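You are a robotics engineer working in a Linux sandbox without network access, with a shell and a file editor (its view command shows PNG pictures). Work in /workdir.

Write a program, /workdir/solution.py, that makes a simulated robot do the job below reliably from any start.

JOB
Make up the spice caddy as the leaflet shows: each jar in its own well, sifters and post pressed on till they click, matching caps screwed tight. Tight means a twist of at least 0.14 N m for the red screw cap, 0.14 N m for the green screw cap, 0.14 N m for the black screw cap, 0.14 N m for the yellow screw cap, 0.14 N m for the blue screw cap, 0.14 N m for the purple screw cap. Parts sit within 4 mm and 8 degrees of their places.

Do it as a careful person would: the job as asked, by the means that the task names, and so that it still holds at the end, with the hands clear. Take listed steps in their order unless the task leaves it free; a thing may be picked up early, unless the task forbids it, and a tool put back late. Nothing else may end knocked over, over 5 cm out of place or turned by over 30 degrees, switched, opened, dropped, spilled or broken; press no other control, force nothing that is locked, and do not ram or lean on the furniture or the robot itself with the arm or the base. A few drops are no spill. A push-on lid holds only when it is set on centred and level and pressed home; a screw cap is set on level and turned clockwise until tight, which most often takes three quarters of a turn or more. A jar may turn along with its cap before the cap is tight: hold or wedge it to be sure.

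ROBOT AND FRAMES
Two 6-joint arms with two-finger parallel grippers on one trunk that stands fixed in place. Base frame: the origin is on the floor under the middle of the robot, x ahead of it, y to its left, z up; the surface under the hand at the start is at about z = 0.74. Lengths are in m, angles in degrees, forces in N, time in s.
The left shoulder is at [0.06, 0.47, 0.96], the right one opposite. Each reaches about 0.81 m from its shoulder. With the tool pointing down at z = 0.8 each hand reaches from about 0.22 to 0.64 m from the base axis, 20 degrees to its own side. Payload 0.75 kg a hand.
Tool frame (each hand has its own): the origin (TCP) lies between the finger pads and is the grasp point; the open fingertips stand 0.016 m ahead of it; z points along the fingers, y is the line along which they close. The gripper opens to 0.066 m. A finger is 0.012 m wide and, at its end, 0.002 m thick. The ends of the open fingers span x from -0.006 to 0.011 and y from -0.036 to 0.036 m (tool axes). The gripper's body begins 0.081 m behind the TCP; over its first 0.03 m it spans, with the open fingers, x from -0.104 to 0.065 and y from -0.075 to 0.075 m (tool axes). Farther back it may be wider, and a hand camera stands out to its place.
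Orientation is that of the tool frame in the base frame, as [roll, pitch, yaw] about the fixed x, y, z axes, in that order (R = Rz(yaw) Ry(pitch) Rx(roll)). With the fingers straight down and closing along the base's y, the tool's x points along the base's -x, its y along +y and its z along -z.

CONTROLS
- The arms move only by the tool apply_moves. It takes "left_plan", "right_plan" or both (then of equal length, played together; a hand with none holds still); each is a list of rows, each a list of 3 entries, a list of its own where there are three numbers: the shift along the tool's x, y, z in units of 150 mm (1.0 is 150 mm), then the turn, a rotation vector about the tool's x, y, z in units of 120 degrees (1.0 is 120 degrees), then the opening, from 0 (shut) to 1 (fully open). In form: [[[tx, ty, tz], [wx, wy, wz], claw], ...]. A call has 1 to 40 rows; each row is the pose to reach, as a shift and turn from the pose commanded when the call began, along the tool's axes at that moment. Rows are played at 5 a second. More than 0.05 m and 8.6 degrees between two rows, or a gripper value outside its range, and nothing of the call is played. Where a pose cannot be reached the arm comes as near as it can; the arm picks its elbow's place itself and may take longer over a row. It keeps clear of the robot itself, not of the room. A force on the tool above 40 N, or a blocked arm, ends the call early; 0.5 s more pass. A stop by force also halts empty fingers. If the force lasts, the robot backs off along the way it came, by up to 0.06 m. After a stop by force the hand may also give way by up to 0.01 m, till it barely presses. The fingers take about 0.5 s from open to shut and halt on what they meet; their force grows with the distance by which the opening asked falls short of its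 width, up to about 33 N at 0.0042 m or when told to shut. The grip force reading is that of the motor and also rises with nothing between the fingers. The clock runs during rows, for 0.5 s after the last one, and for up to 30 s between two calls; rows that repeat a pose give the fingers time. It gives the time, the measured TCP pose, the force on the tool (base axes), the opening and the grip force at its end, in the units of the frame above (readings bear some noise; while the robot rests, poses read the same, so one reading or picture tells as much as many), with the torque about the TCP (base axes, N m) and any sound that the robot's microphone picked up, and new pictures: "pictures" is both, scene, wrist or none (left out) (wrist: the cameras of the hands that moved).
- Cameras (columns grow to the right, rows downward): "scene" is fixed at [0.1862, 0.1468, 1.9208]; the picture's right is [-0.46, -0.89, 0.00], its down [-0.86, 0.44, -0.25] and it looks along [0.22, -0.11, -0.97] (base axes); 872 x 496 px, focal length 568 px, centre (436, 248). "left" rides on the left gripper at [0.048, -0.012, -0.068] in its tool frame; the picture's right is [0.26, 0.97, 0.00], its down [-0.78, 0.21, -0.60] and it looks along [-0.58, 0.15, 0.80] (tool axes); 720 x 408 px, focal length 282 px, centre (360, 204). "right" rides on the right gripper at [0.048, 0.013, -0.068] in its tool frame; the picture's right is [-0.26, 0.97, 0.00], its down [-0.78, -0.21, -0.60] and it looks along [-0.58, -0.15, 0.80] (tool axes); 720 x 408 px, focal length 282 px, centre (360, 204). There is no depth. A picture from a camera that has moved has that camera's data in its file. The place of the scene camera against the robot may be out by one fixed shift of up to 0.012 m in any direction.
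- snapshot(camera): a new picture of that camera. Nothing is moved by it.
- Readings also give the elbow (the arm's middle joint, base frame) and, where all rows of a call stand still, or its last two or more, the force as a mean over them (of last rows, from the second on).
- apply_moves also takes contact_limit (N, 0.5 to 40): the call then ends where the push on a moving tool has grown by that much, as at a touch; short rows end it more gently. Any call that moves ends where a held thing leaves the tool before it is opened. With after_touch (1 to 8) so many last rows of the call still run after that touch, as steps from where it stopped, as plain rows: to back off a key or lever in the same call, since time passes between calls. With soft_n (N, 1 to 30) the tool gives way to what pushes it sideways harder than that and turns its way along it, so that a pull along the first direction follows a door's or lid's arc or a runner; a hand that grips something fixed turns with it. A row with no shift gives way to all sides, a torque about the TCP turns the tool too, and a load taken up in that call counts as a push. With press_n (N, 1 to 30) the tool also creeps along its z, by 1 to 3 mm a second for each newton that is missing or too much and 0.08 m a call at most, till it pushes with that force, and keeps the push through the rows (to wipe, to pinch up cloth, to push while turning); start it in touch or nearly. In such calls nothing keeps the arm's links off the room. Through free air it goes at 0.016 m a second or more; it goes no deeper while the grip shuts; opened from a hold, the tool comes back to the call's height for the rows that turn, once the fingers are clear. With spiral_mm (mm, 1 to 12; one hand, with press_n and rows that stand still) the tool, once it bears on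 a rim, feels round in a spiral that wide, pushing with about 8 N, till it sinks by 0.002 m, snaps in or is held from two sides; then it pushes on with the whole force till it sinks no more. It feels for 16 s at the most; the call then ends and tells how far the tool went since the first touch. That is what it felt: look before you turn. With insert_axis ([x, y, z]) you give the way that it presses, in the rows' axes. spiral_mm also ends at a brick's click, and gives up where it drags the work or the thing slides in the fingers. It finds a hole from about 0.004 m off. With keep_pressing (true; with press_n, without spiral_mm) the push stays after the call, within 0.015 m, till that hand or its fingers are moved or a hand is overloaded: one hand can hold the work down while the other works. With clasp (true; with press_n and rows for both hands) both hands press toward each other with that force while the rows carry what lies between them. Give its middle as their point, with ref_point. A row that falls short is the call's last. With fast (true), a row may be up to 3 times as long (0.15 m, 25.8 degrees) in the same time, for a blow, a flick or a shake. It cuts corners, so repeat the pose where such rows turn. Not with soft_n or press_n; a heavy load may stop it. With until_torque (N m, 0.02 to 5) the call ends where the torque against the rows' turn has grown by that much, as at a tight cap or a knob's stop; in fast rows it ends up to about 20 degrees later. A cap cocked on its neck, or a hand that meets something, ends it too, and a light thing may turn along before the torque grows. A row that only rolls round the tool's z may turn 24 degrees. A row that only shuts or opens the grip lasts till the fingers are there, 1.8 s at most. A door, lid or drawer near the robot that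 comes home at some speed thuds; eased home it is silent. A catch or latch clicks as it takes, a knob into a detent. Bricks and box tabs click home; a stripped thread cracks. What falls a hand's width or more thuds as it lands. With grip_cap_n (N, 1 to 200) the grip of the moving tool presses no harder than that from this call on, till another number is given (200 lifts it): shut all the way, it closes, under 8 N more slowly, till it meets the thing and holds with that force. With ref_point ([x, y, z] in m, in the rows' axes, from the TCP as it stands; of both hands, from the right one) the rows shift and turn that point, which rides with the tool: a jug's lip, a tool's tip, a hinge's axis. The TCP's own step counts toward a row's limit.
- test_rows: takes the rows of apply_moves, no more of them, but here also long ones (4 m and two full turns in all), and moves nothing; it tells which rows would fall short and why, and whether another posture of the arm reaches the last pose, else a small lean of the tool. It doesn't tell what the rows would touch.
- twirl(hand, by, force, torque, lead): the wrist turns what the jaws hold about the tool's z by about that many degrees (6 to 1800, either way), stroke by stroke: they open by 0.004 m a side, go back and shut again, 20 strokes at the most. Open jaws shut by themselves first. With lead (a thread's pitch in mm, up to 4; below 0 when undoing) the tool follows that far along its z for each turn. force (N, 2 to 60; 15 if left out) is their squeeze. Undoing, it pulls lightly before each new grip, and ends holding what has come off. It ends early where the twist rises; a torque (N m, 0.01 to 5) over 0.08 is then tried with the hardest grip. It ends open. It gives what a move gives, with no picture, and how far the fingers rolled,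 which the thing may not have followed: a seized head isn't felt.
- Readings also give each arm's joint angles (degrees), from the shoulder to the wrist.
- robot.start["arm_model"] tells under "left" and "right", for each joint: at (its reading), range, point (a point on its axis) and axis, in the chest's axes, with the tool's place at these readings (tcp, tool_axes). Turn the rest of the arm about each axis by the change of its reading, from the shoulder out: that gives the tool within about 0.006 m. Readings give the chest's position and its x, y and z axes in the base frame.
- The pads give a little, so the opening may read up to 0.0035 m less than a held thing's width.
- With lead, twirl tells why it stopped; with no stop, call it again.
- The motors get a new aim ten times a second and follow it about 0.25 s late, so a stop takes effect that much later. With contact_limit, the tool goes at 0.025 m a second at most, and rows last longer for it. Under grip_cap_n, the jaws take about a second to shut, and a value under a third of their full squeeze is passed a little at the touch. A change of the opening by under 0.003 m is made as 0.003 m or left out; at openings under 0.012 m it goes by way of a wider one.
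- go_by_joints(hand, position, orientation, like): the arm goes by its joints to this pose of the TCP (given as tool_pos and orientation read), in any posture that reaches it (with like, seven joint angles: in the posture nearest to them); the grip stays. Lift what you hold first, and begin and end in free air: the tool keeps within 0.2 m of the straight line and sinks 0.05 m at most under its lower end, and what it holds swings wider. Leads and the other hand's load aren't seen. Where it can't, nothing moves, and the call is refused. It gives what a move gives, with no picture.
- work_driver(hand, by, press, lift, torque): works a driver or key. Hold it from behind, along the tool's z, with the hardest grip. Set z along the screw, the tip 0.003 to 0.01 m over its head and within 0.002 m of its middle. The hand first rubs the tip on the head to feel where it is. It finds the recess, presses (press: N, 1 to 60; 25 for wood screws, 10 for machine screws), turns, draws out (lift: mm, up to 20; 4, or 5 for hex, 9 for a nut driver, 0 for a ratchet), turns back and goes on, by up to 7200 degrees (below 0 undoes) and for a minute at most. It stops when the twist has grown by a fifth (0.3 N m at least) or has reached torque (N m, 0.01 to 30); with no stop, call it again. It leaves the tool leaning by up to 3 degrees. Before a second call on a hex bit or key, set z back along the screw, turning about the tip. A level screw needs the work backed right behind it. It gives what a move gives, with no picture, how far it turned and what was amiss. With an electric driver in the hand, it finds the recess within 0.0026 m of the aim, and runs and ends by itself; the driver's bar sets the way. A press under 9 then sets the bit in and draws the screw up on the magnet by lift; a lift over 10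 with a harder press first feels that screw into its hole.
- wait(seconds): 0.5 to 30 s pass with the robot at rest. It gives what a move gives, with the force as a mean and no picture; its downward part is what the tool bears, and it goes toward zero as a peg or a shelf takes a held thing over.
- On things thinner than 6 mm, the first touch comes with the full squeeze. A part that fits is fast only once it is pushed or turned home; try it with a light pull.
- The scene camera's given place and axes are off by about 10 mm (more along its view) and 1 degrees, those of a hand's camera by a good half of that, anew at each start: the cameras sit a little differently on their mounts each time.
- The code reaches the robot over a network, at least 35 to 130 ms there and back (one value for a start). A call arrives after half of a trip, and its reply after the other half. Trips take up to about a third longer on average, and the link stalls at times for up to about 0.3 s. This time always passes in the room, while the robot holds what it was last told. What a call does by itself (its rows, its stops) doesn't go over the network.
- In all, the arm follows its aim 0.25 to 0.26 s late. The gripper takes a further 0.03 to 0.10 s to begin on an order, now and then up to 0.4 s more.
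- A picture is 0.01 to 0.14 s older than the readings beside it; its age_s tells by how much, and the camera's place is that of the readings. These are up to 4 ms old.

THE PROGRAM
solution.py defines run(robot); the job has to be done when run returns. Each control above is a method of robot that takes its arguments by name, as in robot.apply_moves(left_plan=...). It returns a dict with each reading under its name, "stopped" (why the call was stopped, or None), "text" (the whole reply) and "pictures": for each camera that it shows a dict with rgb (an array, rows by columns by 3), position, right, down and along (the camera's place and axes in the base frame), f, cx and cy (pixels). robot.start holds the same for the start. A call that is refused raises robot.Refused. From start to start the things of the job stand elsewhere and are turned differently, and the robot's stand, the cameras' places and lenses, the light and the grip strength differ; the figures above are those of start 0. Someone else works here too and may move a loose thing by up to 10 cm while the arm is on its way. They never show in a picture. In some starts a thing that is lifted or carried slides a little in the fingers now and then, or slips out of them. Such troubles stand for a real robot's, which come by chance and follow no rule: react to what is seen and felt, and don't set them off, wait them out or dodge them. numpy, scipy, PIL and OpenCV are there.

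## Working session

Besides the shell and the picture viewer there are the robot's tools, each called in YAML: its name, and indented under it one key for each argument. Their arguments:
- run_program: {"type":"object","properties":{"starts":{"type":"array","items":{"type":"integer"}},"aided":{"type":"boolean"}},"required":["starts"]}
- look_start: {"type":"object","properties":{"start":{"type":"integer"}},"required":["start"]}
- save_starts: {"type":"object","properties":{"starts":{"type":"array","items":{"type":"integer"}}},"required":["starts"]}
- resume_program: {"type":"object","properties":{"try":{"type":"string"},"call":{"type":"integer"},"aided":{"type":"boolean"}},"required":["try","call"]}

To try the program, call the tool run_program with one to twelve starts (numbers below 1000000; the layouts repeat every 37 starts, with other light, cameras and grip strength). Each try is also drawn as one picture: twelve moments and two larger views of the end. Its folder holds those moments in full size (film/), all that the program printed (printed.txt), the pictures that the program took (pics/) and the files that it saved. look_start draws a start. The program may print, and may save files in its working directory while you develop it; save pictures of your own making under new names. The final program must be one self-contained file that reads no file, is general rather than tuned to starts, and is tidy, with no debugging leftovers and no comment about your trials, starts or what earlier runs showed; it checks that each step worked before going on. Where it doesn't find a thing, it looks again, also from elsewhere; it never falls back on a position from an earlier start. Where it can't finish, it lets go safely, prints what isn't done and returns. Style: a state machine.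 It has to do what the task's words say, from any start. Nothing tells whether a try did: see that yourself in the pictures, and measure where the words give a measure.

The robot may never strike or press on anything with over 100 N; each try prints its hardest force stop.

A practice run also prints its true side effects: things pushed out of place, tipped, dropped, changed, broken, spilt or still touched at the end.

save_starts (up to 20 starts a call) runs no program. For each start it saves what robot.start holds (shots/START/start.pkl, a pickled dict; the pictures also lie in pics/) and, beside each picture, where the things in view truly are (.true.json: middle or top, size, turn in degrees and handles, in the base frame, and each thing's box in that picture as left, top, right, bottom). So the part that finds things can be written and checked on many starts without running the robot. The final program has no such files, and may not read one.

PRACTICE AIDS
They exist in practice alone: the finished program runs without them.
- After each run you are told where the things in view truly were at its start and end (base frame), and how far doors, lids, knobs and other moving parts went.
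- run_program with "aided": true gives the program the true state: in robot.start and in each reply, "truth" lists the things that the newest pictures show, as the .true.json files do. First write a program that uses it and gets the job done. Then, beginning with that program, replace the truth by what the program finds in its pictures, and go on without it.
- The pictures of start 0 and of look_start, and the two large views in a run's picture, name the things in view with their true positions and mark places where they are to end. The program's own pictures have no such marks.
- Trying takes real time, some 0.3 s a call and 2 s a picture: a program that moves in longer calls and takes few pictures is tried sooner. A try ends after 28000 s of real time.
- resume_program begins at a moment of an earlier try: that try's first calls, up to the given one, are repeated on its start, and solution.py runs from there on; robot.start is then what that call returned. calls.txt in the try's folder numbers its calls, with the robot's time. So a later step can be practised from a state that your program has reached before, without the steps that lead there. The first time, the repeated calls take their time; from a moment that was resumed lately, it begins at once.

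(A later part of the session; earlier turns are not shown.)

```bash
cd /workdir && cat src/d_find.py src/e_arm.py
```

```text
# ---------------------------------------------------------------- finding parts

def word_poses(view, kind, name, homography, level):
    """Poses of a part that put its print where a word is seen, given the print's direction that runs level."""
    layout = next(layout for word, layout in prints_of(kind, name) if word == name)[:3] @ turn(2, level)
    homography, pitch, reach = homography @ turn(2, level), norm(layout[:, 0]), 0.6 * stencil(name)[1][0]
    rays = view.rays(mapped(homography, [(-reach, 0), (reach, 0)]))
    if rays[:, 2].max() > -0.1:
        return []
    first, last = rays / -rays[:, 2:]
    middle = view.camera[:3, 3] + (first + last) * reach * pitch / norm(last - first)
    across, slopes = unit(last - first), rad(np.arange(-45, 136, 3))[:, None]
    downs = np.cos(slopes) * np.cross(across, UP) - np.sin(slopes) * UP
    pixels = view.project(inv(view.camera), np.r_[[middle], middle + downs * pitch])
    miss = norm(pixels[1:] - pixels[0] - homography[:2, 1], axis=1) / norm(homography[:2, 1])
    likely = (miss < 0.35) & (miss <= np.roll(miss, 1)) & (miss < np.roll(miss, -1))
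    if kind != "jar":
        likely &= slopes[:, 0] < rad(50)
    a, b = unit(layout[:, :2].T)
    on_part = inv(frame(np.c_[a, b, np.cross(a, b)], layout[:, 2]))
    return [frame(np.c_[across, down, np.cross(across, down)], middle) @ on_part for down in downs[likely]]


def explained(view, pixel, parts):
    """Whether a print of one of the parts lies at this pixel."""
    spots = [(p.pose @ layout)[:3, 2] for p in parts for _, layout in prints_of(p.kind, p.name)]
    return bool(spots) and norm(view.project(inv(view.camera), spots) - pixel, axis=1).min() < 7


def level_map(view, middle, pitch, half):
    """The map from a level grid round a point to the picture, and which cells are seen well."""
    layout = print_at(middle, (1, 0, 0), (0, 1, 0), pitch)
    homography = view.lens @ inv(view.camera)[:3] @ layout
    x, y, z = middle - view.camera[:3, 3]
    x, y = x + pitch * np.arange(-half[0], half[0] + 1), y + pitch * np.arange(-half[1], half[1] + 1)[:, None]
    ahead = x * view.camera[0, 2] + y * view.camera[1, 2] + z * view.camera[2, 2] > 0
    return homography, ahead & (x * x + y * y < 3 * z * z) & (cut_out(view.free * 255, homography, half) > 250)


def peaks_in(scores, least, apart):
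    """Rows and columns of the local maxima above least, the best first."""
    tops = np.argwhere((scores > least) & (scores >= cv2.dilate(scores, np.ones((apart, apart)))))
    return tops[np.argsort(-scores[tuple(tops.T)])]


def sifter_guesses(view):
    """(score, pixel, pose) for each dark spot that eight others surround evenly, at whatever slant."""
    shade = np.log(cv2.GaussianBlur(view.grey, (3, 3), 0.5) + 0.004)
    dark = cv2.morphologyEx(shade, cv2.MORPH_BLACKHAT, np.ones((13, 13)))
    cores = np.uint8(dark > np.maximum(0.35, 0.5 * cv2.dilate(dark, np.ones((5, 5)))))
    _, _, stats, spots = cv2.connectedComponentsWithStats(cores, connectivity=4)
    spots, guesses = spots[(stats[:, 4] > 2) & (stats[:, 2:4].max(1) < 24)], []
    for middle in spots if len(spots) > 8 else ():
        ring = (spots - middle)[np.argsort(norm(spots - middle, axis=1))[1:9]]
        round_ring = ring @ np.linalg.cholesky(inv(ring.T @ ring / 4 + 0.01 * np.eye(2))) @ (1, -1j)
        order = np.argsort(np.angle(round_ring))
        score = abs(np.fft.fft(round_ring[order])[1]) / 8
        if score > 0.99:
            holes = np.c_[DOT_SPOTS / 1000, np.full(9, SIFTER_TOP)]
            _, turns, origins, _ = cv2.solvePnPGeneric(holes, np.r_[[middle], middle + ring[order]], view.lens, None,
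                                                       flags=cv2.SOLVEPNP_IPPE)
            poses = [view.camera @ from_twist(np.r_[spin, origin].ravel()) for spin, origin in zip(turns, origins)]
            guesses += [(pose[2, 2] + ring.std() / 10, middle, pose) for pose in poses if np.isfinite(pose).all()]
    return guesses


def guesses_in(view, kind, name):
    """(score, pixel, pose) for each place in a view where the part's print seems to be."""
    if kind == "sifter":
        view.dots = sifter_guesses(view) if view.dots is None else view.dots
        return view.dots
    view.words = read_words(view.grey) if view.words is None else view.words
    return [(score - (level > 0), homography[:2, 2], pose)
            for score, word, homography in view.words if word == name or kind == "caddy"
            for level in rad(range(0, 360, 360 if kind == "caddy" else 45))
            for pose in word_poses(view, kind, word, homography, level)]


def credible(fit):
    """Whether the fit is that of a real part which rests on something."""
    return (fit.witnesses >= 2 and fit.outline > 0.56 and (fit.prints > 0.7 or fit.kind == "post")
            and -0.005 < floor_of(fit.kind, fit.pose) < 0.135)


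def find_caddy(view):
    """The fit of the caddy to one view, or None."""
    for _, _, pose in guesses_in(view, "caddy", ""):
        fit = Fit([view], "caddy", "", pose, (25, 10, 3))
        if fit.prints > 2.4:
            return fit
    return None


def find_by_print(views, kind, name, others):
    """The best supported fit of a jar, cap or sifter that is none of the other parts."""
    guesses = sorted(((score, view, pixel, pose) for view in views
                      for score, pixel, pose in guesses_in(view, kind, name)), key=lambda g: -g[0])
    fits, tried = [], 0
    for _, view, pixel, pose in guesses:
        if not -0.03 < floor_of(kind, pose) < 0.14 or explained(view, pixel, others + fits):
            continue
        fit = Fit([view], kind, name, pose, (4, 3))
        if fit.prints > 0.4:
            tried += 1
            fit = Fit(views, kind, name, fit.pose, (14, 6, 3, 2))
            apart = [norm(centre_of(kind, fit.pose) - centre_of(p.kind, p.pose)) for p in others]
            if credible(fit) and min(apart, default=1) > 0.02:
                fits.append(fit)
        if tried > 12 or (fits and kind == "sifter"):
            break
    return max(fits, key=by_support, default=None)


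MAP_MIDDLE, MAP_PITCH, MAP_HALF = np.array([0.52, 0.1]), 0.004, (100, 180)


def table_map(views, height, parts, edges=None):
    """Log colours of a level plane: the median of the views, without the parts and cut to the table."""
    layers = []
    for view in views:
        homography, seen = level_map(view, np.r_[MAP_MIDDLE, TABLE + height], MAP_PITCH, MAP_HALF)
        covered = np.zeros_like(view.free)
        for part in parts:
            pixels = view.project(inv(view.camera) @ part.pose, hull_of(part.kind))
            cv2.fillConvexPoly(covered, cv2.convexHull(np.int32(pixels)), 255)
        layer = np.minimum(cut_out(cv2.blur(view.rgb, (3, 3)), homography, MAP_HALF), 254)
        layer[~seen | (cut_out(covered, homography, MAP_HALF) > 0)] = 255
        layers.append(layer)
    layers = np.sort(layers, 0)
    count = (layers < 255).sum(0, keepdims=True)
    colours = np.take_along_axis(layers, np.maximum(count - 1, 0) // 2, 0)[0]
    blank = count[0, :, :, 0] == 0
    if edges:
        y, x = (np.indices(blank.shape).T * MAP_PITCH + (MAP_MIDDLE - np.multiply(MAP_HALF, MAP_PITCH))[::-1]).T
        blank |= (x < edges[0]) | (y > edges[1] + 0.01) | (y < edges[1] - TABLE_WIDTH + 0.02)
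    colours[blank] = np.median(colours[~blank], 0)
    return np.log(np.float32(colours) + 3)


def best_places(image, yaws, score_of, count, apart):
    """The (score, pose on the table) at which score_of peaks on the table map, turned by each yaw."""
    half, maps = (max(MAP_HALF),) * 2, []
    for yaw in yaws:
        to_map = slide(*MAP_HALF) @ turn(2, yaw)
        turned = cv2.warpAffine(image, (to_map @ slide(-half[0], -half[1]))[:2], (2 * half[0] + 1,) * 2,
                                flags=cv2.INTER_LINEAR | cv2.WARP_INVERSE_MAP, borderMode=cv2.BORDER_REPLICATE)
        maps.append(cut_out(score_of(turned), slide(*half) @ turn(2, -yaw), MAP_HALF))
    best, which = np.max(maps, 0), np.argmax(maps, 0)
    return [(best[row, column],
             frame(turn(2, yaws[which[row, column]]),
                   np.r_[MAP_MIDDLE + (np.array([column, row]) - MAP_HALF) * MAP_PITCH, TABLE]))
            for row, column in peaks_in(best, 0, apart)[:count]]


def patch(image, x, y, size_x, size_y):
    """At each cell, the mean over a rectangle whose middle lies (x, y) m away."""
    x, y, size_x, size_y = np.int32(np.round(np.array([x, y, size_x, size_y]) / MAP_PITCH))
    return np.roll(cv2.blur(image, (size_x | 1, size_y | 1)), (-y, -x), (0, 1))


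def find_table_edges(views, parts):
    """The x of the table's front edge and the y of the wall at its left, which its right edge tells too."""
    colours = table_map(views, 0, parts)
    wood = colours[..., 0] - colours[..., 2]
    ahead, leftward = np.median(np.diff(wood[70:290], axis=1), 0), np.median(np.diff(wood[:, 50:150], axis=0), 1)
    edges = []
    for axis, low, high, steps in ((0, 0.13, 0.38, ahead),
                                   (1, 0.56, 0.81, np.roll(leftward, round(TABLE_WIDTH / MAP_PITCH)) - leftward)):
        places = MAP_MIDDLE[axis] + (np.arange(len(steps)) + 0.5 - MAP_HALF[axis]) * MAP_PITCH
        steps = np.maximum(steps, 1e-6) * ((places > low) & (places < high))
        top = np.convolve(steps, (1, 1, 1), "same").argmax()
        edges.append(np.average(places[top - 1:top + 2], weights=steps[top - 1:top + 2]))
    return edges


def find_pads(colours):
    """The poses of the mat and the board, which the parts may lie on."""
    def framed(image):
        sides = [patch(image, *(out * (PAD_HALF + 0.005)), *size) - patch(image, *(out * (PAD_HALF - 0.005)), *size)
                 for out in np.r_[np.eye(2), -np.eye(2)] for size in [(1 - abs(out)) * PAD_HALF * 1.8]]
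        return sum(np.sqrt(norm(side, axis=2)) for side in sides) / 4
    hues = colours - 0.6 * colours.mean(2, keepdims=True)
    return [pose for score, pose in best_places(hues, rad(np.arange(-21, 22, 1.5)), framed, 2, 111) if score > 0.3]


def find_leaflet(colours):
    """The pose of the middle of the leaflet's lower edge."""
    def pale_behind(image):
        return patch(image, 0.005, 0, 0, 2 * LEAFLET_HALF[1]) - patch(image, -0.005, 0, 0, 2 * LEAFLET_HALF[1])
    places = best_places(colours[..., 2] - 0.7 * colours[..., 0], rad(np.arange(-21, 22, 1.5)), pale_behind, 30, 21)
    return next((pose for _, pose in places if 0.6 < pose[0, 3] < 0.88 and -0.2 < pose[1, 3] < 0.25), None)


def fit_post(views, guesses):
    """The best fit of the post from some guesses, each taken either way round."""
    about = frame(turn(0, np.pi), UP * POST_TOP)
    for reaches in ((10, 8, 6, 4, 3), (6, 4, 3, 2)):
        best = max((Fit(views, "post", "", pose, reaches) for guess in guesses for pose in (guess, guess @ about)),
                   key=by_support)
        guesses = [best.pose @ shift(z=along) for along in (-0.005, 0.005)]
    return best


def find_post(views, others, edges):
    """The best supported fit of the post, found as a lying dumbbell or a raised knob, redder than the table."""
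    def dumbbell(image):
        inside = (patch(image, 0, 0, 0.09, 0.012) + patch(image, 0.058, 0, 0.026, 0.026)
                  + patch(image, -0.058, 0, 0.026, 0.026))
        around = sum(patch(image, 0, 0.022 * side, 0.09, 0.008) + patch(image, 0.088 * side, 0, 0.02, 0.026)
                     for side in (1, -1))
        return inside / 3 - around / 4

    def knob(image):
        return patch(image, 0, 0, 0.022, 0.022) - patch(image, 0, 0, 0.08, 0.08)

    lying = [frame(turn(1, np.pi / 2), UP * 0.02) @ shift(z=along - POST_TOP / 2) for along in (-0.014, 0, 0.014)]
    stances = (0.022, range(0, 180, 5), dumbbell, lying), (0.133, [0], knob, [shift(z=PAD / 2)])
    for height, yaws, shape, guesses in stances:
        colours = table_map(views, height, others, edges)
        redness = colours[..., 0] - colours[..., 1]
        redness = np.clip((redness - np.median(redness) - 0.03) / 0.1, 0, 1)
        for _, place in best_places(redness, rad(yaws), shape, 3, 9):
            near = sorted(views, key=lambda v: norm(carry(v.camera, UP * 0.15) - place[:3, 3]))[:10]
            best = fit_post(near, place @ guesses)
            if credible(best):
                return best
    return None
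# ---------------------------------------------------------------- arms

# What an arm's readings may be out by: its joints, its camera's mount and its base.
ERROR_SPREAD = np.array([.016, .008, .008, .05, .025, .035, .007, .007, .007, .004, .004, .006,
                         .004, .007, 1e-5, .004, .003, .002])
PLAY, SAG = rad([0.5, 1.45, 0.8, 0.15, 0, 0.5]) / 2, rad([0, -0.35, 0, 0, 0, 0])
STIFFNESS = np.array([2, 4.7, 3.5, 1.6, 1.6, 0.5]) / rad(1)
WIDEST = 0.066
TCP, FINGERTIP = np.zeros(3), np.array([0.003, 0, 0.016])


class Trouble(Exception):
    """A step did not work out; the job takes stock and tries again."""


def between(first, last, count):
    """Poses evenly spaced on the straight way from one to another, both included."""
    spin = to_rotvec(last[:3, :3] @ first[:3, :3].T)
    return np.array([frame(from_rotvec(spin * t) @ first[:3, :3], first[:3, 3] + (last - first)[:3, 3] * t)
                     for t in np.linspace(0, 1, count)])


def resampled(points, lengths):
    """The polyline cut into equal pieces no longer than 1, given the lengths of its sections."""
    run = np.r_[0, np.cumsum(lengths + 1e-9)]
    at = np.linspace(0, run[-1], int(run[-1]) + 2)
    return np.transpose([np.interp(at, run, column) for column in np.transpose(points)])


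def in_steps(path, step):
    return resampled(path, abs(np.diff(path, axis=0)).max(1) / step)


class Arm:
    """One arm, steered by its joint readings so as to make up for its play and softness."""

    def __init__(self, robot, side):
        self.robot, self.side, self.shoulder = robot, side, SHOULDERS[side]
        self.errors = np.zeros(len(ERROR_SPREAD))
        self.claw, self.held, self.in_hand, self.sounds = 1.0, None, None, ""
        self.shunned, self.way_back, self.wedging = [], None, False
        self.note(robot.start)
        self.aim, self.bias = self.read, SAG
        picture = robot.start["pictures"][side]
        u, _, v = np.linalg.svd(np.c_[picture["right"], picture["down"], picture["along"]])
        self.given_mount = inv(forward(side, self.read)) @ frame(u @ v, picture["position"])
        self.last_view = View(self, picture)

    def note(self, reply):
        roll, pitch, yaw = rad(reply[self.side + "_orientation"])
        rotation = turn(2, yaw) @ turn(1, pitch) @ turn(0, roll)
        self.read = inverse(self.side, frame(rotation, reply[self.side + "_tool_pos"]))
        self.force, self.twist = np.array(reply[self.side + "_contact_force"]), reply[self.side + "_ft_torque"][2]
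        self.width = reply[self.side + "_width"]
        self.sounds += str(reply.get("heard") or "")
        self.reply = reply  #D

    def base(self, errors):
        return shift(*self.shoulder) @ from_twist(errors[12:]) @ shift(*-self.shoulder)

    def camera_at(self, read, errors):
        return self.base(errors) @ forward(self.side, read + errors[:6]) @ self.given_mount @ from_twist(errors[6:12])

    def tool_at(self, read):
        return self.base(self.errors) @ forward(self.side, read + self.errors[:6])

    def joints_for(self, pose):
        return inverse(self.side, inv(self.base(self.errors)) @ pose) - self.errors[:6]

    def reaches(self, pose):
        return joint_room(self.joints_for(pose)) > 0

    def within_reach(self, pose):
        """The pose, drawn in level toward the shoulder if it is too far away."""
        wrist = carry(pose, -UP * HAND) - self.shoulder
        excess = norm(wrist[:2]) - np.sqrt(max(0.596 ** 2 - wrist[2] ** 2, 0))
        return shift(*-unit(wrist[:2]) * max(excess, 0)) @ pose

    @property
    def mount(self):
        return self.given_mount @ from_twist(self.errors[6:12])

    @property
    def pose(self):
        return self.tool_at(self.read)

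    @property
    def clicked(self):
        """Whether something has clicked home, and has not popped off again."""
        return max(self.sounds.rfind("snap"), self.sounds.rfind("click")) > self.sounds.rfind("pop")

    @property
    def slack(self):
        return np.clip(self.aim - self.read - self.bias, -PLAY, PLAY)

    def jacobian(self, point):
        """How each joint turns the tool and moves a point that rides with it (base axes)."""
        here, moved = self.pose, self.tool_at(self.read + np.eye(6) * 1e-5)
        return 1e5 * np.transpose([np.r_[to_rotvec(m[:3, :3] @ here[:3, :3].T), carry(m - here, point)] for m in moved])

    def play(self, aims, **options):
        """Sends joint aims as rows. Any stop but the one asked for is trouble."""
        steps = inv(forward(self.side, self.aim)) @ forward(self.side, np.array(aims))
        twists = np.unwrap([to_twist(step) for step in steps], axis=0)
        rows = [[(t[3:] / 0.15).tolist(), (deg(t[:3]) / 120).tolist(), self.claw] for t in twists]
        reply = self.robot.apply_moves(**{self.side + "_plan": rows}, **options)
        self.note(reply)
        first, self.aim = self.aim, self.read if reply["stopped"] else aims[-1]
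        if reply["stopped"] and "torque" not in reply["stopped"]:
            path = in_steps(np.r_[[first], aims] - self.bias, rad(0.5))
            path = path[:norm(path - self.read, axis=1).argmin() + 1][-13:]
            path += np.outer(np.linspace(0, 1, len(path)), self.read - path[-1])
            self.way_back = None if "left the tool" in reply["stopped"] else path[::-1]
            raise Trouble(reply["stopped"])
        return reply

    def sweep(self, aims, step=0.04):
        """Goes through joint aims in rows of at most step (m)."""
        aims = in_steps(np.r_[[self.aim], aims], rad(1))
        poses = forward(self.side, aims)
        change = np.diff(poses, axis=0)
        rows = resampled(aims, np.maximum(norm(change[:, :3, 3], axis=1) / step,
                                          norm(change[:, :3, :3], axis=(1, 2)) / rad(8.2) / np.sqrt(2)))[1:]
        for part in np.array_split(rows, (len(rows) + 20) // 21):
            self.play(part)

    def learn(self, motion, gain):
        """Updates how far the aims must lie beyond the readings, given which way each joint ran."""
        miss = self.aim - self.read - self.bias
        self.bias = self.bias + gain * (miss - np.where(motion != 0, motion * PLAY, np.clip(miss, -PLAY, PLAY)))

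    def follow(self, path, step=0.04):
        path = in_steps(np.r_[[self.read], path], rad(0.5))
        slacks = [self.slack]
        for motion in np.diff(path, axis=0):
            slacks.append(np.clip(slacks[-1] + 2 * motion, -PLAY, PLAY))
        self.sweep((path + self.bias + slacks)[1:], step)
        if abs(self.read - path[-1]).max() > rad(7):
            D("short", deg(self.read - path[-1]).round(1), self.reply["text"][:300])  #D
            self.aim, self.bias = self.read, SAG
            raise Trouble("the arm fell short")
        motion = path[-1] - path[max(-len(path), -8)]
        self.learn(np.sign(motion) * (abs(motion) > rad(0.3)), 0.5)

    def resync(self):
        """In free air, a large bias means that the commanded pose is not where it is thought to be."""
        if abs(self.bias - SAG)[[0, 1, 2, 4]].max() > rad(2):
            D("resync", deg(self.bias).round(1))  #D
            self.aim, self.bias = self.aim - self.bias + SAG, SAG

    def glide(self, goal, step=0.025):
        path = self.joints_for(between(self.pose, self.within_reach(goal), 8)[1:])
        self.follow(np.clip(path, JOINT_LOW - rad(3), JOINT_HIGH + rad(3)), step)

    def nudge(self, goal, point, way, push=0.0):
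        """One small step, made with as few of the big joints as will do; gives how far it is meant to go."""
        before, slack, slopes = self.read, self.slack, self.jacobian(point)
        wanted, best = self.joints_for(goal) - before, (np.inf,)
        weighted = np.r_[slopes[:3] / rad(0.8), (np.eye(3) - 0.75 * np.outer(way, way)) @ slopes[3:] / 0.0003]
        for big in grid((0, 1), (0, 1), (0, 1)):
            motion = np.linalg.lstsq(weighted * np.r_[big, 1, 1, 1], weighted @ wanted, rcond=1e-4)[0]
            unrest = big @ np.where((motion * slack)[:3] < 0, 1.5, 0.3)
            best = min(best, (norm(weighted @ (motion - wanted)) ** 2 + unrest, motion), key=by_cost)
        motion = best[1]
        self.sweep([before + motion + self.bias + np.clip(slack + 12 * motion, -PLAY, PLAY)
                    + push * way @ slopes[3:] / STIFFNESS], 0.009)
        if not push:
            self.learn(np.sign(self.read - before) * (abs(self.read - before) > rad(0.15)), 0.3)
        return way @ slopes[3:] @ motion

    def creep(self, goal, way, point=TCP, tolerance=0.0015, longest=0.02, depth=0.001):
        """Steps along way to the goal, keeping a point on the line; gives how far short it stalled."""
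        def offsets():
            error = carry(goal - self.pose, point)
            return error @ way, norm(error - error @ way * way)

        push, (ahead, aside) = 0.0, offsets()
        trace = []  #D
        for count in range(16):
            in_line = aside < tolerance * max(1, count / 8)
            if (ahead < depth and in_line) or push > 6:
                break
            step = min(max(ahead * 0.6, 0.003), ahead, longest) if in_line else min((ahead - 0.001) / 2, longest)
            step = max(step, 0.0016) if in_line else max(step, min(0, ahead + 0.002))
            meant = self.nudge(shift(*way * (step - ahead)) @ goal, point, way, push)
            before, (ahead, aside) = ahead, offsets()
            stuck = meant > 0.0007 and before - ahead < meant / 4
            push = (push + (4 if self.force @ way < -7 else 1.5)) * stuck
            trace.append("%.1f/%.1f" % (ahead * 1e3, aside * 1e3))  #D
        D("  creep", *trace, self.force.round())  #D
        return ahead

    def press(self, force, point=TCP):
        """Bears straight down with about that force (N) from where the tool is."""
        load = -force * self.jacobian(point)[5] / STIFFNESS
        self.sweep([self.read + self.bias + load + np.sign(load) * PLAY * (0, 1, 1, 0, 0, 0)], 0.01)

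    def ease_off(self):
        """Stops pushing, and goes a little way back if the last move ran into something."""
        self.bias = SAG
        try:
            if self.way_back is None:
                self.press(0)
            else:
                self.follow(self.way_back, 0.012)
        finally:
            self.way_back = None

    def roll_to(self, angle, step=10, **options):
        """Turns the last joint alone, by step degrees a row; gives whether that was stopped."""
        ends = np.array([self.aim, np.r_[self.aim[:5], angle]])
        return bool(self.play(in_steps(ends, rad(step))[1:], **options)["stopped"])

    def open_to(self, width):
        claw, self.claw = self.claw, float(min(1, width / WIDEST))
        if claw != self.claw:
            self.play([self.aim])

    def view(self):
        picture = self.play([self.aim], pictures="wrist")["pictures"][self.side]
        self.last_view = View(self, picture)
        return self.last_view
```

```bash
cd /workdir && cat src/f_plan.py
```

```text
# ---------------------------------------------------------------- the room

# Solids of each kind of thing: middle, half size and the radius of the upright edges.
SOLIDS = {
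    "jar": [((0, 0, JAR_BODY / 2), (JAR_HALF, JAR_HALF, JAR_BODY / 2), .004), ((0, 0, .093), (.019, .019, .011), .019)],
    "sifter": [((0, 0, SIFTER_TOP / 2), (SIFTER_RADIUS, SIFTER_RADIUS, SIFTER_TOP / 2), SIFTER_RADIUS)],
    "cap": [((0, 0, CAP_TOP / 2), (CAP_RADIUS, CAP_RADIUS, CAP_TOP / 2), CAP_RADIUS)],
    "post": [((0, 0, .014), (.016, .016, .014), .016), ((0, 0, .07), (.009, .009, .05), .009),
             ((0, 0, .13), (.016, .016, .014), .016)],
    "caddy": [((0, 0, CADDY_TOP / 2), (*CADDY_HALF, CADDY_TOP / 2), 0),
              ((0, 0, PIN_TOP / 2), (.006, .006, PIN_TOP / 2), 0)],
    "pad": [((0, 0, 0), (*PAD_HALF, PAD - 0.003), .012)],
    "leaflet": [((.12 + x / 2, 0, z / 2), (.12 - x / 2, LEAFLET_HALF[1] + LEAFLET_MARGIN, z / 2), 0)
                for z in (.03, .06, .09, .13, .18, .26) for x in [0.85 * (z - .03) * np.tan(LEAFLET_LEAN)]],
}
TALLEST = TABLE + PAD + JAR_TOP
SIGHT = 0.08
MOST_FAILURES, MOST_MOVES = 8, 10
SEAT_HEIGHT = {"jar": WELL_FLOOR, "sifter": 0.095, "cap": -0.006, "post": CADDY_TOP}
FLAT_WITHIN = {"jar": 5, "sifter": 10, "cap": 8, "post": 2}


def box_distance(points, middle, half, corner=0.0):
    beyond = abs(points - middle) - half + (corner, corner, 0)
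    level = norm(np.maximum(beyond[..., :2], 0), axis=-1) + np.minimum(beyond[..., :2].max(-1), 0) - corner
    height = beyond[..., 2]
    return np.hypot(np.maximum(level, 0), np.maximum(height, 0)) + np.minimum(np.maximum(level, height), 0)


def distance_to(kind, points):
    return np.min([box_distance(points, *solid) for solid in SOLIDS[kind]], 0)


class Part:
    """A thing on the table; its pose is None while it is in a hand or not known.

    It is home once it has clicked or come tight, and done once that has been checked.
    """

    def __init__(self, kind, name="", pose=None):
        self.kind, self.name, self.pose = kind, name, pose
        self.last_seen, self.home, self.done = None, False, False
        self.moves, self.failures, self.trouble = 0, 0, ""

    def __str__(self):
        return f"{self.name.lower()} {self.kind}".strip()

    @property
    def step(self):
        """The leaflet's step in which the part is fitted."""
        return 2 + (self.name in SPICES[3:]) if self.kind == "jar" else {"sifter": 4, "cap": 5, "post": 6}[self.kind]

    @property
    def rank(self):
        """Within a step, troublesome parts come last; one that is under way, or stands upright, comes first."""
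        return self.step, self.failures // 2 + self.moves // 4, -self.moves, tilt_of(self.pose) > 45

    @property
    def given_up(self):
        return self.failures > MOST_FAILURES or self.moves > MOST_MOVES

    @property
    def centre(self):
        return centre_of(self.kind, self.pose)

    def lose(self):
        self.last_seen, self.pose = self.centre, None


class Room:
    """What is known of the table and the things on it.

    Till they have been made out, the wall and the leaflet are kept well clear of.
    """

    def __init__(self, fitter):
        self.fitter, self.front, self.wall = fitter, 0.2, 0.59
        self.chance = np.random.default_rng(0)
        self.caddy, self.leaflet, self.pads = Part("caddy"), Part("leaflet", pose=shift(0.66, 0.08, TABLE)), []
        self.loose = [Part(kind, name) for kind in ("jar", "sifter", "cap") for name in SPICES] + [Part("post")]

    def part(self, kind, name):
        return next(p for p in self.loose if (p.kind, p.name) == (kind, name))

    def base_of(self, part):
        """The thing that a part is fitted to."""
        below = {"sifter": "jar", "cap": "sifter"}.get(part.kind)
        return self.part(below, part.name) if below else self.caddy

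    def seat_of(self, part):
        """The pose in which a part is let go of; a cap has yet to be screwed down from there."""
        place = WELLS[part.name] if part.kind == "jar" else TCP
        return levelled(self.base_of(part).pose @ shift(*place + UP * SEAT_HEIGHT[part.kind]))

    def on_caddy(self, part):
        return part.pose is not None and (abs(carry(inv(self.caddy.pose), part.centre)[:2]) < CADDY_HALF).all()

    def on_seat(self, part):
        """Whether the part is on its seat, though perhaps not yet home."""
        return part.done or (self.is_due(part) and tilt_of(part.pose) < 20
                             and norm((part.pose - self.seat_of(part))[:3, 3]) < 0.012)

    def is_due(self, part):
        return not part.done and not part.given_up and (self.base_of(part).done or self.base_of(part) is self.caddy)

    def move_caddy(self, pose):
        for part in filter(self.on_caddy, self.loose):
            part.pose = pose @ inv(self.caddy.pose) @ part.pose
        self.caddy.pose = pose

    def settled(self, kind, pose):
        """The pose, put flat on the table or pad if it all but is."""
        flat = levelled(pose)
        gap = TABLE + floor_of(kind, flat) - self.ground(centre_of(kind, flat))
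        level = abs(pose[2, :3]).max() > np.cos(rad(FLAT_WITHIN[kind]))
        return shift(z=-gap) @ flat if level and abs(gap) < 0.004 else pose

    def things(self, without=()):
        return [p for p in (self.caddy, self.leaflet, *self.loose) if p.pose is not None and p not in without]

    def distances(self, points, without=(), ground=True):
        """From each point to the nearest obstacle, up to SIGHT. The table may be all but touched."""
        x, y, z = np.moveaxis(points, -1, 0)
        fixed = [np.full(x.shape, SIGHT), self.wall + 0.004 - y,
                 box_distance(points, (self.front, self.wall, 1.015), (0.265, 0.057, 0.02)),
                 box_distance(points, (0, 0, 0), (0.175, 1, 0.845)),
                 *(box_distance(points, shoulder, (0.07, 0.07, 0.12), 0.07) for shoulder in SHOULDERS.values()),
                 np.maximum(y - self.wall + TABLE_WIDTH + 0.05, z - TALLEST)]
        nearest = np.min(fixed + [z - TABLE + 0.003] * ground, 0)
        for thing in self.things(without) + self.pads * ground:
            size = SIGHT + max(norm(np.abs(middle) + half) for middle, half, _ in SOLIDS[thing.kind])
            origin = thing.pose[:3, 3]
            near = (abs(x - origin[0]) < size) & (abs(y - origin[1]) < size) & (z < origin[2] + size)
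            if near.any():
                nearest[near] = np.minimum(nearest[near], distance_to(thing.kind, carry(inv(thing.pose), points[near])))
        return nearest

    def clearance(self, arm, joints, opening, without=(), load=None, ground=True):
        """How near the arm comes to anything at each posture; load holds points that ride with the tool."""
        points, radii = arm_points(arm, joints, opening, load)
        return (self.distances(points, without, ground) - radii).min(-1)

    def ground(self, points, near=0.0):
        """The height of the table or pad under points."""
        under = [distance_to("pad", carry(inv(pad.pose), points) * (1, 1, 0)) < near for pad in self.pads]
        return TABLE + PAD * np.any(under + [np.zeros(points.shape[:-1], bool)], 0)


@lru_cache(None)
def hand_model(wedging):
    """Points on the hand (tool frame), how each goes along y with the opening, and their radii.

    Fingers that may wedge a neighbour aside count as being as thin as their tips.
    """
    sections = np.array(FINGER_SECTIONS)[::-1]
    sections[:, 3] = np.maximum(sections[:, 3] - 0.014 * wedging, sections[-1, 3])
    finger = []
    for z in (.016, .009, .001, -.008, -.018, -.029, -.041, -.055, -.069):
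        low, high, thick = (np.interp(z, sections[:, 0], sections[:, k]) for k in (1, 2, 3))
        finger += [(low, 0, z), (high, 0, z), (low, .7 * thick, z), (high, .7 * thick, z), ((low + high) / 2, thick, z)]
    rim = grid(np.linspace(-1, 1, 5), np.linspace(-1, 1, 5), (0,))
    rim = rim[abs(rim).max(1) == 1]
    body = np.r_[grid((-.026, .026), np.linspace(-.06, .06, 9), (-.081,)),
                 grid(np.linspace(-.026, .026, 5), (-.075, .075), (-.081, -.104)),
                 rim * (.013, .036, 0) + (.053, 0, -.066), grid((.067,), (-.036, 0, .036), (-.095,)),
                 rim * (.021, .023, 0) + (-.083, 0, -.098), grid((-.104,), (-.023, 0, .023), (-.111, -.124, -.137))]
    wrist = grid((0,), (0,), (-.125, -.16, -.2))
    counts = [len(finger), len(finger), len(body), len(wrist)]
    return (np.r_[finger, np.multiply(finger, (1, -1, 1)), body, wrist],
            np.repeat([0.5, -0.5, 0, 0], counts)[:, None] * (0, 1, 0), np.repeat([0, 0, 0, 0.036], counts))


def arm_points(arm, joints, opening, load=None):
    """Balls that cover the hand, its load and the forearm at each posture: middles and radii."""
    points, spread, radii = hand_model(arm.wedging)
    poses = arm.tool_at(joints)
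    wrist, elbow = carry(poses, -UP * HAND)[:, None], elbow_of(arm.side, joints)[:, None]
    groups = [carry(poses, points + spread * np.reshape(opening, (-1, 1, 1))),
              wrist + (elbow - wrist) * np.linspace(0.15, 1, 6)[:, None],
              carry(poses, np.zeros((0, 3)) if load is None else load)]
    return np.concatenate(groups, 1), np.r_[radii, np.full(6, 0.034), np.zeros(groups[2].shape[1])]


def load_of(arm):
    return carry(arm.in_hand, hull_of(arm.held.kind)) if arm.held else None


def route(room, arm, goal, lowest=0.0):
    """A clear path of joint readings to the goal's, no higher than it needs to be, or None."""
    ends, load, opening = np.array([arm.read, goal]), load_of(arm), max(arm.width, arm.claw * WIDEST)
    poses, at_ends = arm.tool_at(ends), room.clearance(arm, ends, opening, load=load)

    def climb(pose, height):
        top = arm.within_reach(shift(z=max(0, height - pose[2, 3])) @ pose)
        return arm.joints_for(between(pose, top, 4)[1:])

    def judged(vias):
        """How much clearance the path through the vias lacks, whether it is safe, and the path."""
        path = in_steps(np.r_[ends[:1], np.clip(vias, JOINT_LOW, JOINT_HIGH), ends[1:]], rad(1))
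        marks = carry(arm.tool_at(path), grid((-.1, .1), (0,), (0, .05)))
        travel = norm(np.diff(marks, axis=0), axis=2).max(1)
        samples = resampled(np.c_[path, np.r_[0, np.cumsum(travel)]], travel / 0.015)
        gone, clear = samples[:, 6], room.clearance(arm, samples[:, :6], opening, load=load)
        needed = np.minimum(0.022, np.minimum(at_ends[0] + gone * 0.1, at_ends[1] + gone[::-1] * 0.1) - 0.005)
        lack = np.maximum(0, needed - clear)
        return (lack ** 2).sum(), lack.max() < 0.014 and clear.min() > min(0.004, *at_ends) - 0.002, path, vias

    best = (np.inf,)
    heights = np.arange(max(poses[:, 2, 3].min(), lowest), 1.1, 0.03)
    for tucked, height in itertools.product((False, True), np.r_[heights, 1.1]):
        rise, fall = climb(poses[0], height), climb(poses[1], height)[::-1]
        middle = (rise[-1] + fall[0]) / 2
        if tucked:
            middle[1:5] = inverse(arm.side, frame(pointing(0), np.r_[arm.shoulder[:2] + (0.36, 0), height]))[1:5]
        best = min(best, judged(np.r_[rise, [middle], fall]), key=by_cost)
        if best[0] == 0:
            break
    for _ in range(250):
        if best[0] < 0.003 ** 2:
            break
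        bump = np.exp(-0.5 * ((np.arange(7) - room.chance.integers(7)) / room.chance.uniform(0.3, 1.5)) ** 2)
        best = min(best, judged(best[3] + np.outer(bump, room.chance.normal(0, rad([3, 3, 3, 7, 6, 10])))), key=by_cost)
    if best[0]:  #D
        D("route margin", round(best[0] ** .5, 4), best[1], _, at_ends.round(3), poses[:, :3, 3].round(2).tolist())  #D
    return best[2] if best[1] else None


# ---------------------------------------------------------------- grasps and places

class Grasps:
    """The ways to hold one kind of part: tool poses in its frame, openings and costs."""

    def __init__(self, kind):
        rows = []

        def add(spins, pitches, spot, pinch, width, cost, cants=(0,)):
            for spin, pitch, cant, spare in itertools.product(rad(spins), pitches, cants, (0.021, 0.01)):
                rotation = turn(2, spin) @ turn(1, np.pi - rad(pitch))
                square, canted = (frame(rotation @ turn(0, rad(c)), spot) @ shift(*-np.array(pinch)) for c in (0, cant))
                rows.append((canted, square, width, min(WIDEST, width + spare), pitch,
                             cost(pitch) + abs(cant) / 8 + (spare < 0.02) * 0.9))

        all_round, square_on = np.arange(0, 360, 15), np.arange(0, 360, 90)
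        leans = np.r_[0, np.kron((10, 20, 30, 39, 46, 54, 62, 70), (1, -1))]
        if kind == "jar":
            def awkward(pitch):
                return abs(pitch) / 40 + 2.5 * (-65 < pitch < 0)
            add(square_on, np.arange(-30, 31, 15), UP * 0.072, (-0.005, 0, 0), 2 * JAR_HALF, awkward)
            add(square_on, np.r_[-135:-29:15, 30:136:15], UP * 0.058, TCP, 2 * JAR_HALF, awkward, (0, 12, -12))
            add(square_on, np.arange(45, 136, 15), UP * 0.058, UP * 0.009, 2 * JAR_HALF, lambda p: 4 + p / 40)
            add(square_on, (-135, -120, -90, 90, 120, 135), UP * 0.024, TCP, 2 * JAR_HALF, lambda p: 7, (0, 12, -12))
        elif kind == "sifter":
            add(all_round, leans, UP * 0.0075, (0.0025, 0, 0.0112), 2 * SIFTER_RADIUS, lambda p: (p / 25) ** 2)
        elif kind == "cap":
            add(all_round, leans, UP * 0.015, (0.001, 0, 0.004), 2 * CAP_RADIUS, lambda p: (p / 25) ** 2)
        elif kind == "post":
            pitches = np.r_[-120:-14:15, 0:121:15]
            add(all_round, pitches, UP * 0.13, (0.001, 0, 0.004), 0.032, lambda p: abs(p) / 90 + 0.5 * (p < 0))
            for height, depth in itertools.product((0.05, 0.072), (0.003, 0.011)):
                add(all_round, pitches[abs(pitches) >= 60], UP * height, (0.002, 0, depth), 0.016,
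                    lambda p: 1 + 80 * depth)
        else:
            add((90, 270), leans, (-0.04, -0.046, CADDY_TOP - 0.001), TCP, 0.035, lambda p: (p / 30) ** 2)
        self.poses, self.squared, self.widths, self.openings, self.pitches, self.costs = map(np.array, zip(*rows))


grasps_of = lru_cache(None)(Grasps)
BACK_OFF = {"jar": 0.065, "sifter": 0.04, "cap": 0.05, "post": 0.05, "caddy": 0.05}
SINK = {"jar": CADDY_TOP - WELL_FLOOR, "sifter": 0.009, "cap": 0.018, "post": PIN_TOP - CADDY_TOP, "caddy": 0.0}
HOVER = {"jar": 0.045, "sifter": 0.025, "cap": 0.034, "post": 0.115, "caddy": 0.012}
FITTING_PITCHES = {"jar": (0, 45), "sifter": (-20, 20), "cap": (-20, 20), "post": (-15, 15), "caddy": (-90, 90)}


def posture_cost(arm, poses):
    """Small for tool poses that the arm takes with ease, infinite for those it cannot take."""
    joints = arm.joints_for(poses)
    spare, lean = deg(joint_room(joints)), 180 - tilt_of(poses)
    cost = np.maximum(0, 1 - spare / 12) + (np.maximum(0, lean - 35) / 25) ** 2 + (joints[..., 3] / 2.5) ** 2
    cost += sum(2 * np.exp(-(norm(joints - posture, axis=-1) / rad(35)) ** 2) for posture in arm.shunned[-4:])
    return np.where((spare > 2) & (lean < 68), cost + 0.1 * abs(joints[..., 5]), np.inf)


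def crowding_cost(room, arm, poses, backs, openings, without):
    """The cost of coming near things on the straight ways between tool poses and poses farther back."""
    clear = np.min([room.clearance(arm, arm.joints_for(poses + (backs - poses) * t), openings, without, ground=False)
                    for t in (0, 0.3, 0.65, 1)], 0)
    points, radii = arm_points(arm, arm.joints_for(poses), openings)
    above = (points[..., 2] - radii - room.ground(points, 0.005)).min(1)
    under_sill = np.clip((points[..., 1].max(1) - room.wall + 0.07) / 0.03, 0, 1.5)
    cost = (np.maximum(0, 0.016 - clear) / 0.007) ** 2 + (np.maximum(0, 0.002 - above) / 0.003) ** 2 + under_sill
    return np.where((clear > 0.002) & (above > -0.001), cost, np.inf)


def best_of(room, arm, holds, goals, prices, rise, without):
    """The cheapest pair of a hold and a goal for a part, to be set down from rise above it."""
    poses = goals[None] @ holds[0][:, None]
    costs = holds[2][:, None] + prices + posture_cost(arm, poses)
    costs[~arm.reaches(shift(z=rise) @ poses)] = np.inf
    order, best = cheapest(costs.ravel(), 1200), (np.inf, 0, None)
    for start in range(0, len(order), 100):
        i, j = np.unravel_index(order[start:start + 100], costs.shape)
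        if costs[i[0], j[0]] >= best[0] - 0.1:
            break
        backs = shift(z=0.05) @ poses[i, j], poses[i, j] @ shift(z=-0.05)
        total = costs[i, j] + np.maximum(*(crowding_cost(room, arm, poses[i, j], back, holds[1][i] + 0.01, without)
                                           for back in backs))
        if total.min() < best[0]:
            best = total.min(), i[total.argmin()], goals[j[total.argmin()]]
    return best


def best_place(room, arm, part, holds, seat, avoid=()):
    """The cheapest way to put a part on its seat, or else down: (cost, hold's index, the part's pose).

    holds are tool poses in the part's frame, with the widths and the costs of these grips.
    """
    if seat is not None:
        goals = spun(seat, {"jar": 4, "caddy": 1}.get(part.kind, 24))
        beneath = [p for p in room.loose if p.done and p.name == part.name]
        return best_of(room, arm, holds, goals, 0, HOVER[part.kind] - 0.004, [part] + beneath)
    if part.kind in ("sifter", "cap"):
        return flat_place(room, arm, part, holds, avoid)
    best = (np.inf, 0, None)
    for places in (standing_places, lying_places):
        if best[0] > 8:
            best = min(best, best_of(room, arm, holds, *places(room, arm, part, avoid), 0.012, [part]), key=by_cost)
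    return best


def flat_place(room, arm, part, holds, avoid):
    """The cheapest way to put down a sifter or cap: flat, or rim first if the hand cannot lean that far."""
    tools = holds[0]
    pitches, middle = np.arctan2(tools[:, 2, 0], -tools[:, 2, 2]), frame(origin=centre_of(part.kind, inv(tools)))
    eased = tools @ middle @ frame(turn(1, np.clip(pitches, -rad(46), rad(46)) - pitches)) @ inv(middle)
    cost, i, flat = best_of(room, arm, (eased, *holds[1:]), *standing_places(room, arm, part, avoid), 0.012, [part])
    if flat is None:
        return cost, i, None
    pose = flat @ eased[i] @ inv(tools[i])
    return cost, i, shift(z=floor_of(part.kind, flat) - floor_of(part.kind, pose)) @ pose


def usable_grasps(room, arm, part, pose, among=slice(None)):
    """The indices and costs of the best grasps by which the arm can take the part at this pose."""
    grasps = grasps_of(part.kind)
    poses = pose @ grasps.poses
    backs = poses @ shift(z=-BACK_OFF[part.kind])
    costs = np.where(arm.reaches(backs), grasps.costs + posture_cost(arm, poses), np.inf)
    chosen = cheapest(costs, len(costs))[among]
    for some in np.array_split(chosen, len(chosen) // 150 + 1) if len(chosen) else ():
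        costs[some] += crowding_cost(room, arm, poses[some], backs[some], grasps.openings[some], [part])
    chosen = chosen[cheapest(costs[chosen], 80)]
    return chosen, costs[chosen]


def wedging_grasps(room, arm, part):
    """Grasps for which the fingers may wedge a neighbour aside, graze the table and come close to the leaflet."""
    leaflet = room.leaflet.pose
    side = np.sign(carry(inv(leaflet), part.centre)[1])
    arm.wedging, room.leaflet.pose = True, leaflet @ shift(y=-side * LEAFLET_MARGIN)
    found = usable_grasps(room, arm, part, shift(z=0.002) @ part.pose)
    arm.wedging, room.leaflet.pose = False, leaflet
    return found


def spun(poses, count):
    return (poses[..., None, :, :] @ frame(turn(2, np.arange(count) * 2 * np.pi / count))).reshape(-1, 4, 4)


def free_places(room, part, places, avoid):
    """The cost of the clutter round each pose of a part; infinite where it cannot rest."""
    core = carry(places, np.outer(np.linspace(0.15, 0.85, 3), UP) * HEIGHTS[part.kind])
    around = (core[:, :, None] + turn(2, np.arange(8) * np.pi / 4)[:, :, 0] * 0.034).reshape(len(core), -1, 3)
    free = np.min([room.distances(core, [part], ground=False)]
                  + [distance_to("caddy", carry(inv(pose), core)) - 0.015 for pose in avoid], 0).min(1)
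    good = (free > 0.038) & (np.ptp(room.ground(around), axis=1) == 0) & (around[..., 0].min(1) > room.front)
    away = norm(core[:, 1] - part.last_seen, axis=1)
    return np.where(good, 40 * (SIGHT - free) + 0.5 * away + part.moves * (away < 0.05), np.inf)


def cheapest(costs, count):
    return np.argsort(costs)[:min(count, np.isfinite(costs).sum())]


def table_spots(room, arm):
    spots = grid(np.arange(room.front + 0.04, 0.68, 0.02), np.arange(-0.4, room.wall - 0.085, 0.02), (TABLE,))
    spots = spots[norm((spots - arm.shoulder)[:, :2], axis=1) < 0.7]
    return np.c_[spots[:, :2], room.ground(spots)]


def standing_places(room, arm, part, avoid):
    """Free, level places from which the fitting hand can take the part upright: poses and costs."""
    places = frame(origin=table_spots(room, arm))
    radius = norm((places[:, :3, 3] - room.fitter.shoulder)[:, :2], axis=1)
    costs = 3 + free_places(room, part, places, avoid) + np.interp(radius, (0, 0.33, 0.5, 0.75), (6.6, 0, 0, 3))
    if not len(avoid):
        costs += np.select([radius < 0.64, radius < 0.64 + 0.01 * part.failures], [0, 3], np.inf)
    chosen, turns = cheapest(costs, 60)[::3], 16
    places, costs = spun(places[chosen], turns).reshape(-1, turns, 4, 4), costs[chosen, None] + np.zeros(turns)
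    distinct = turns // 4 if part.kind == "jar" else 1
    out_of_reach = 3 if len(avoid) else 12 if arm.held or tilt_of(part.pose) > 20 else np.inf
    for i, k in np.ndindex(len(places), distinct):
        taking = usable_grasps(room, room.fitter, part, places[i, k], slice(0, 120 // distinct, 5 - distinct))[1]
        costs[i, k::distinct] += taking.min(initial=out_of_reach)
    return places.reshape(-1, 4, 4), costs.ravel()


def lying_places(room, arm, part, avoid):
    """Free places to lay the part down, best so that the fitting hand can take it slantwise by its top."""
    lying = frame(turn(1, -np.pi / 2), UP * hull_of(part.kind)[:, 0].max()) @ shift(z=-HEIGHTS[part.kind] / 2)
    grasps, spots, count = grasps_of(part.kind), table_spots(room, arm), 4 if part.kind == "jar" else 24
    from_above = (lying @ grasps.poses)[:, 2, 2] < 0.001 - np.sin(rad(grasps.pitches))
    poses, prices = [], []
    for heading in rad(np.arange(0, 360, 30)):
        places = frame(turn(2, heading), spots) @ lying
        clutter = free_places(room, part, places, avoid)
        places, clutter = places[np.isfinite(clutter)], clutter[np.isfinite(clutter)]
        for pitch, price in ((45, 6), (75, 13), (105, 18)):
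            grasp = np.where(from_above & (grasps.pitches == pitch), grasps.costs, np.inf).argmin()
            tools = places @ grasps.poses[grasp]
            backs = tools @ shift(z=-BACK_OFF[part.kind])
            costs = price + clutter + posture_cost(room.fitter, np.array([tools, backs])).mean(0)
            some = cheapest(costs, 30)
            if len(some):
                costs = costs[some] + crowding_cost(room, room.fitter, tools[some], backs[some], 0.054, [part])
                poses += list(spun(places[some[cheapest(costs, 5)]], count))
                prices += list(np.repeat(costs[cheapest(costs, 5)], count))
    return np.reshape(poses, (-1, 4, 4)), np.array(prices)


def plan_move(room, arms, part, seat, avoid=()):
    """How to take the part to its seat, or else to a handier place: (arm, grasp's index, seat or None)."""
    grasps, plans = grasps_of(part.kind), []
    usable = [(arm, *usable_grasps(room, arm, part, part.pose)) for arm in arms]
    if part.failures and not any(len(chosen) for _, chosen, _ in usable):
        usable = [(arm, *wedging_grasps(room, arm, part)) for arm in arms]
    for to_seat in (True, False) if seat is not None else (False,):
        for arm, chosen, costs in (u for u in usable if len(u[1])):
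            if to_seat:
                pitches = grasps.pitches[chosen]
                costs = np.where(pitches == np.clip(pitches, *FITTING_PITCHES[part.kind]), costs, np.inf)
            cost, i, _ = best_place(room, arm, part, (grasps.squared[chosen], grasps.widths[chosen], costs),
                                    seat if to_seat else None, avoid)
            if np.isfinite(cost):
                plans.append((cost, arm, chosen[i], seat if to_seat else None))
        if part.kind == "caddy" or (plans and (part.moves or min(plan[0] for plan in plans) < 4)):
            break
    D("plans", str(part), [(round(float(c), 1), a.side, int(grasps.pitches[g]), s is not None) for c, a, g, s in plans])  #D
    return min(plans, key=by_cost)[1:] if plans else None


def well_reach(poses):
    """For caddy poses, the distance from the left shoulder to the farthest well."""
    return norm((carry(poses, list(WELLS.values())) - SHOULDERS["left"])[..., :2], axis=-1).max(-1)


WELL_REACH = 0.583


def caddy_berth(room):
    """Where to slide the caddy so that the left hand can point straight down at every well."""
    start, best = room.caddy.pose, (np.inf, None)
    yaw = yaw_of(start)
    options = grid(np.arange(room.front + 0.09, 0.56, 0.005), np.arange(-0.02, 0.26, 0.005),
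                   yaw + np.clip(-np.pi / 2 - yaw, -rad(20), rad(20)) * np.array([0, 0.5, 1]))
    poses = frame(turn(2, options[:, 2]), np.c_[options[:, :2], np.full(len(options), TABLE)])
    rims = carry(poses, hull_of("caddy")[::2] * (1, 1, 0))
    gaps = np.min([distance_to("pad", carry(inv(pad.pose), rims)).min(1) for pad in room.pads]
                  + [rims[..., 0].min(1) - room.front + 0.005], 0)
    costs = (10 * norm(poses[:, :3, 3] - start[:3, 3], axis=1) + abs(options[:, 2] - yaw)
             + 150 * np.maximum(0, 0.016 - gaps) + 150 * np.maximum(0, well_reach(poses) - WELL_REACH + 0.012))
    costs[(gaps < 0.002) | (well_reach(poses) > WELL_REACH)] = np.inf
    for k in np.argsort(costs)[:min(150, np.isfinite(costs).sum())]:
        cost = costs[k] + 0.4 * len(in_the_way(room, poses[k]))
        if cost < best[0]:
            best = cost, poses[k]
    return best[1]


def in_the_way(room, berth):
    """The loose parts that lie on the caddy, or that it would meet on its way to the berth."""
    track, parts = inv(between(room.caddy.pose, berth, 8)), []
    for part in room.loose:
        if part.pose is not None and not room.on_seat(part):
            gaps = distance_to("caddy", carry(track @ part.pose, hull_of(part.kind)) * (1, 1, 0) + UP * 0.02).min(1)
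            if gaps.min() < np.clip(gaps[0] - 0.002, 0.004, 0.014):
                parts.append(part)
    return parts
```

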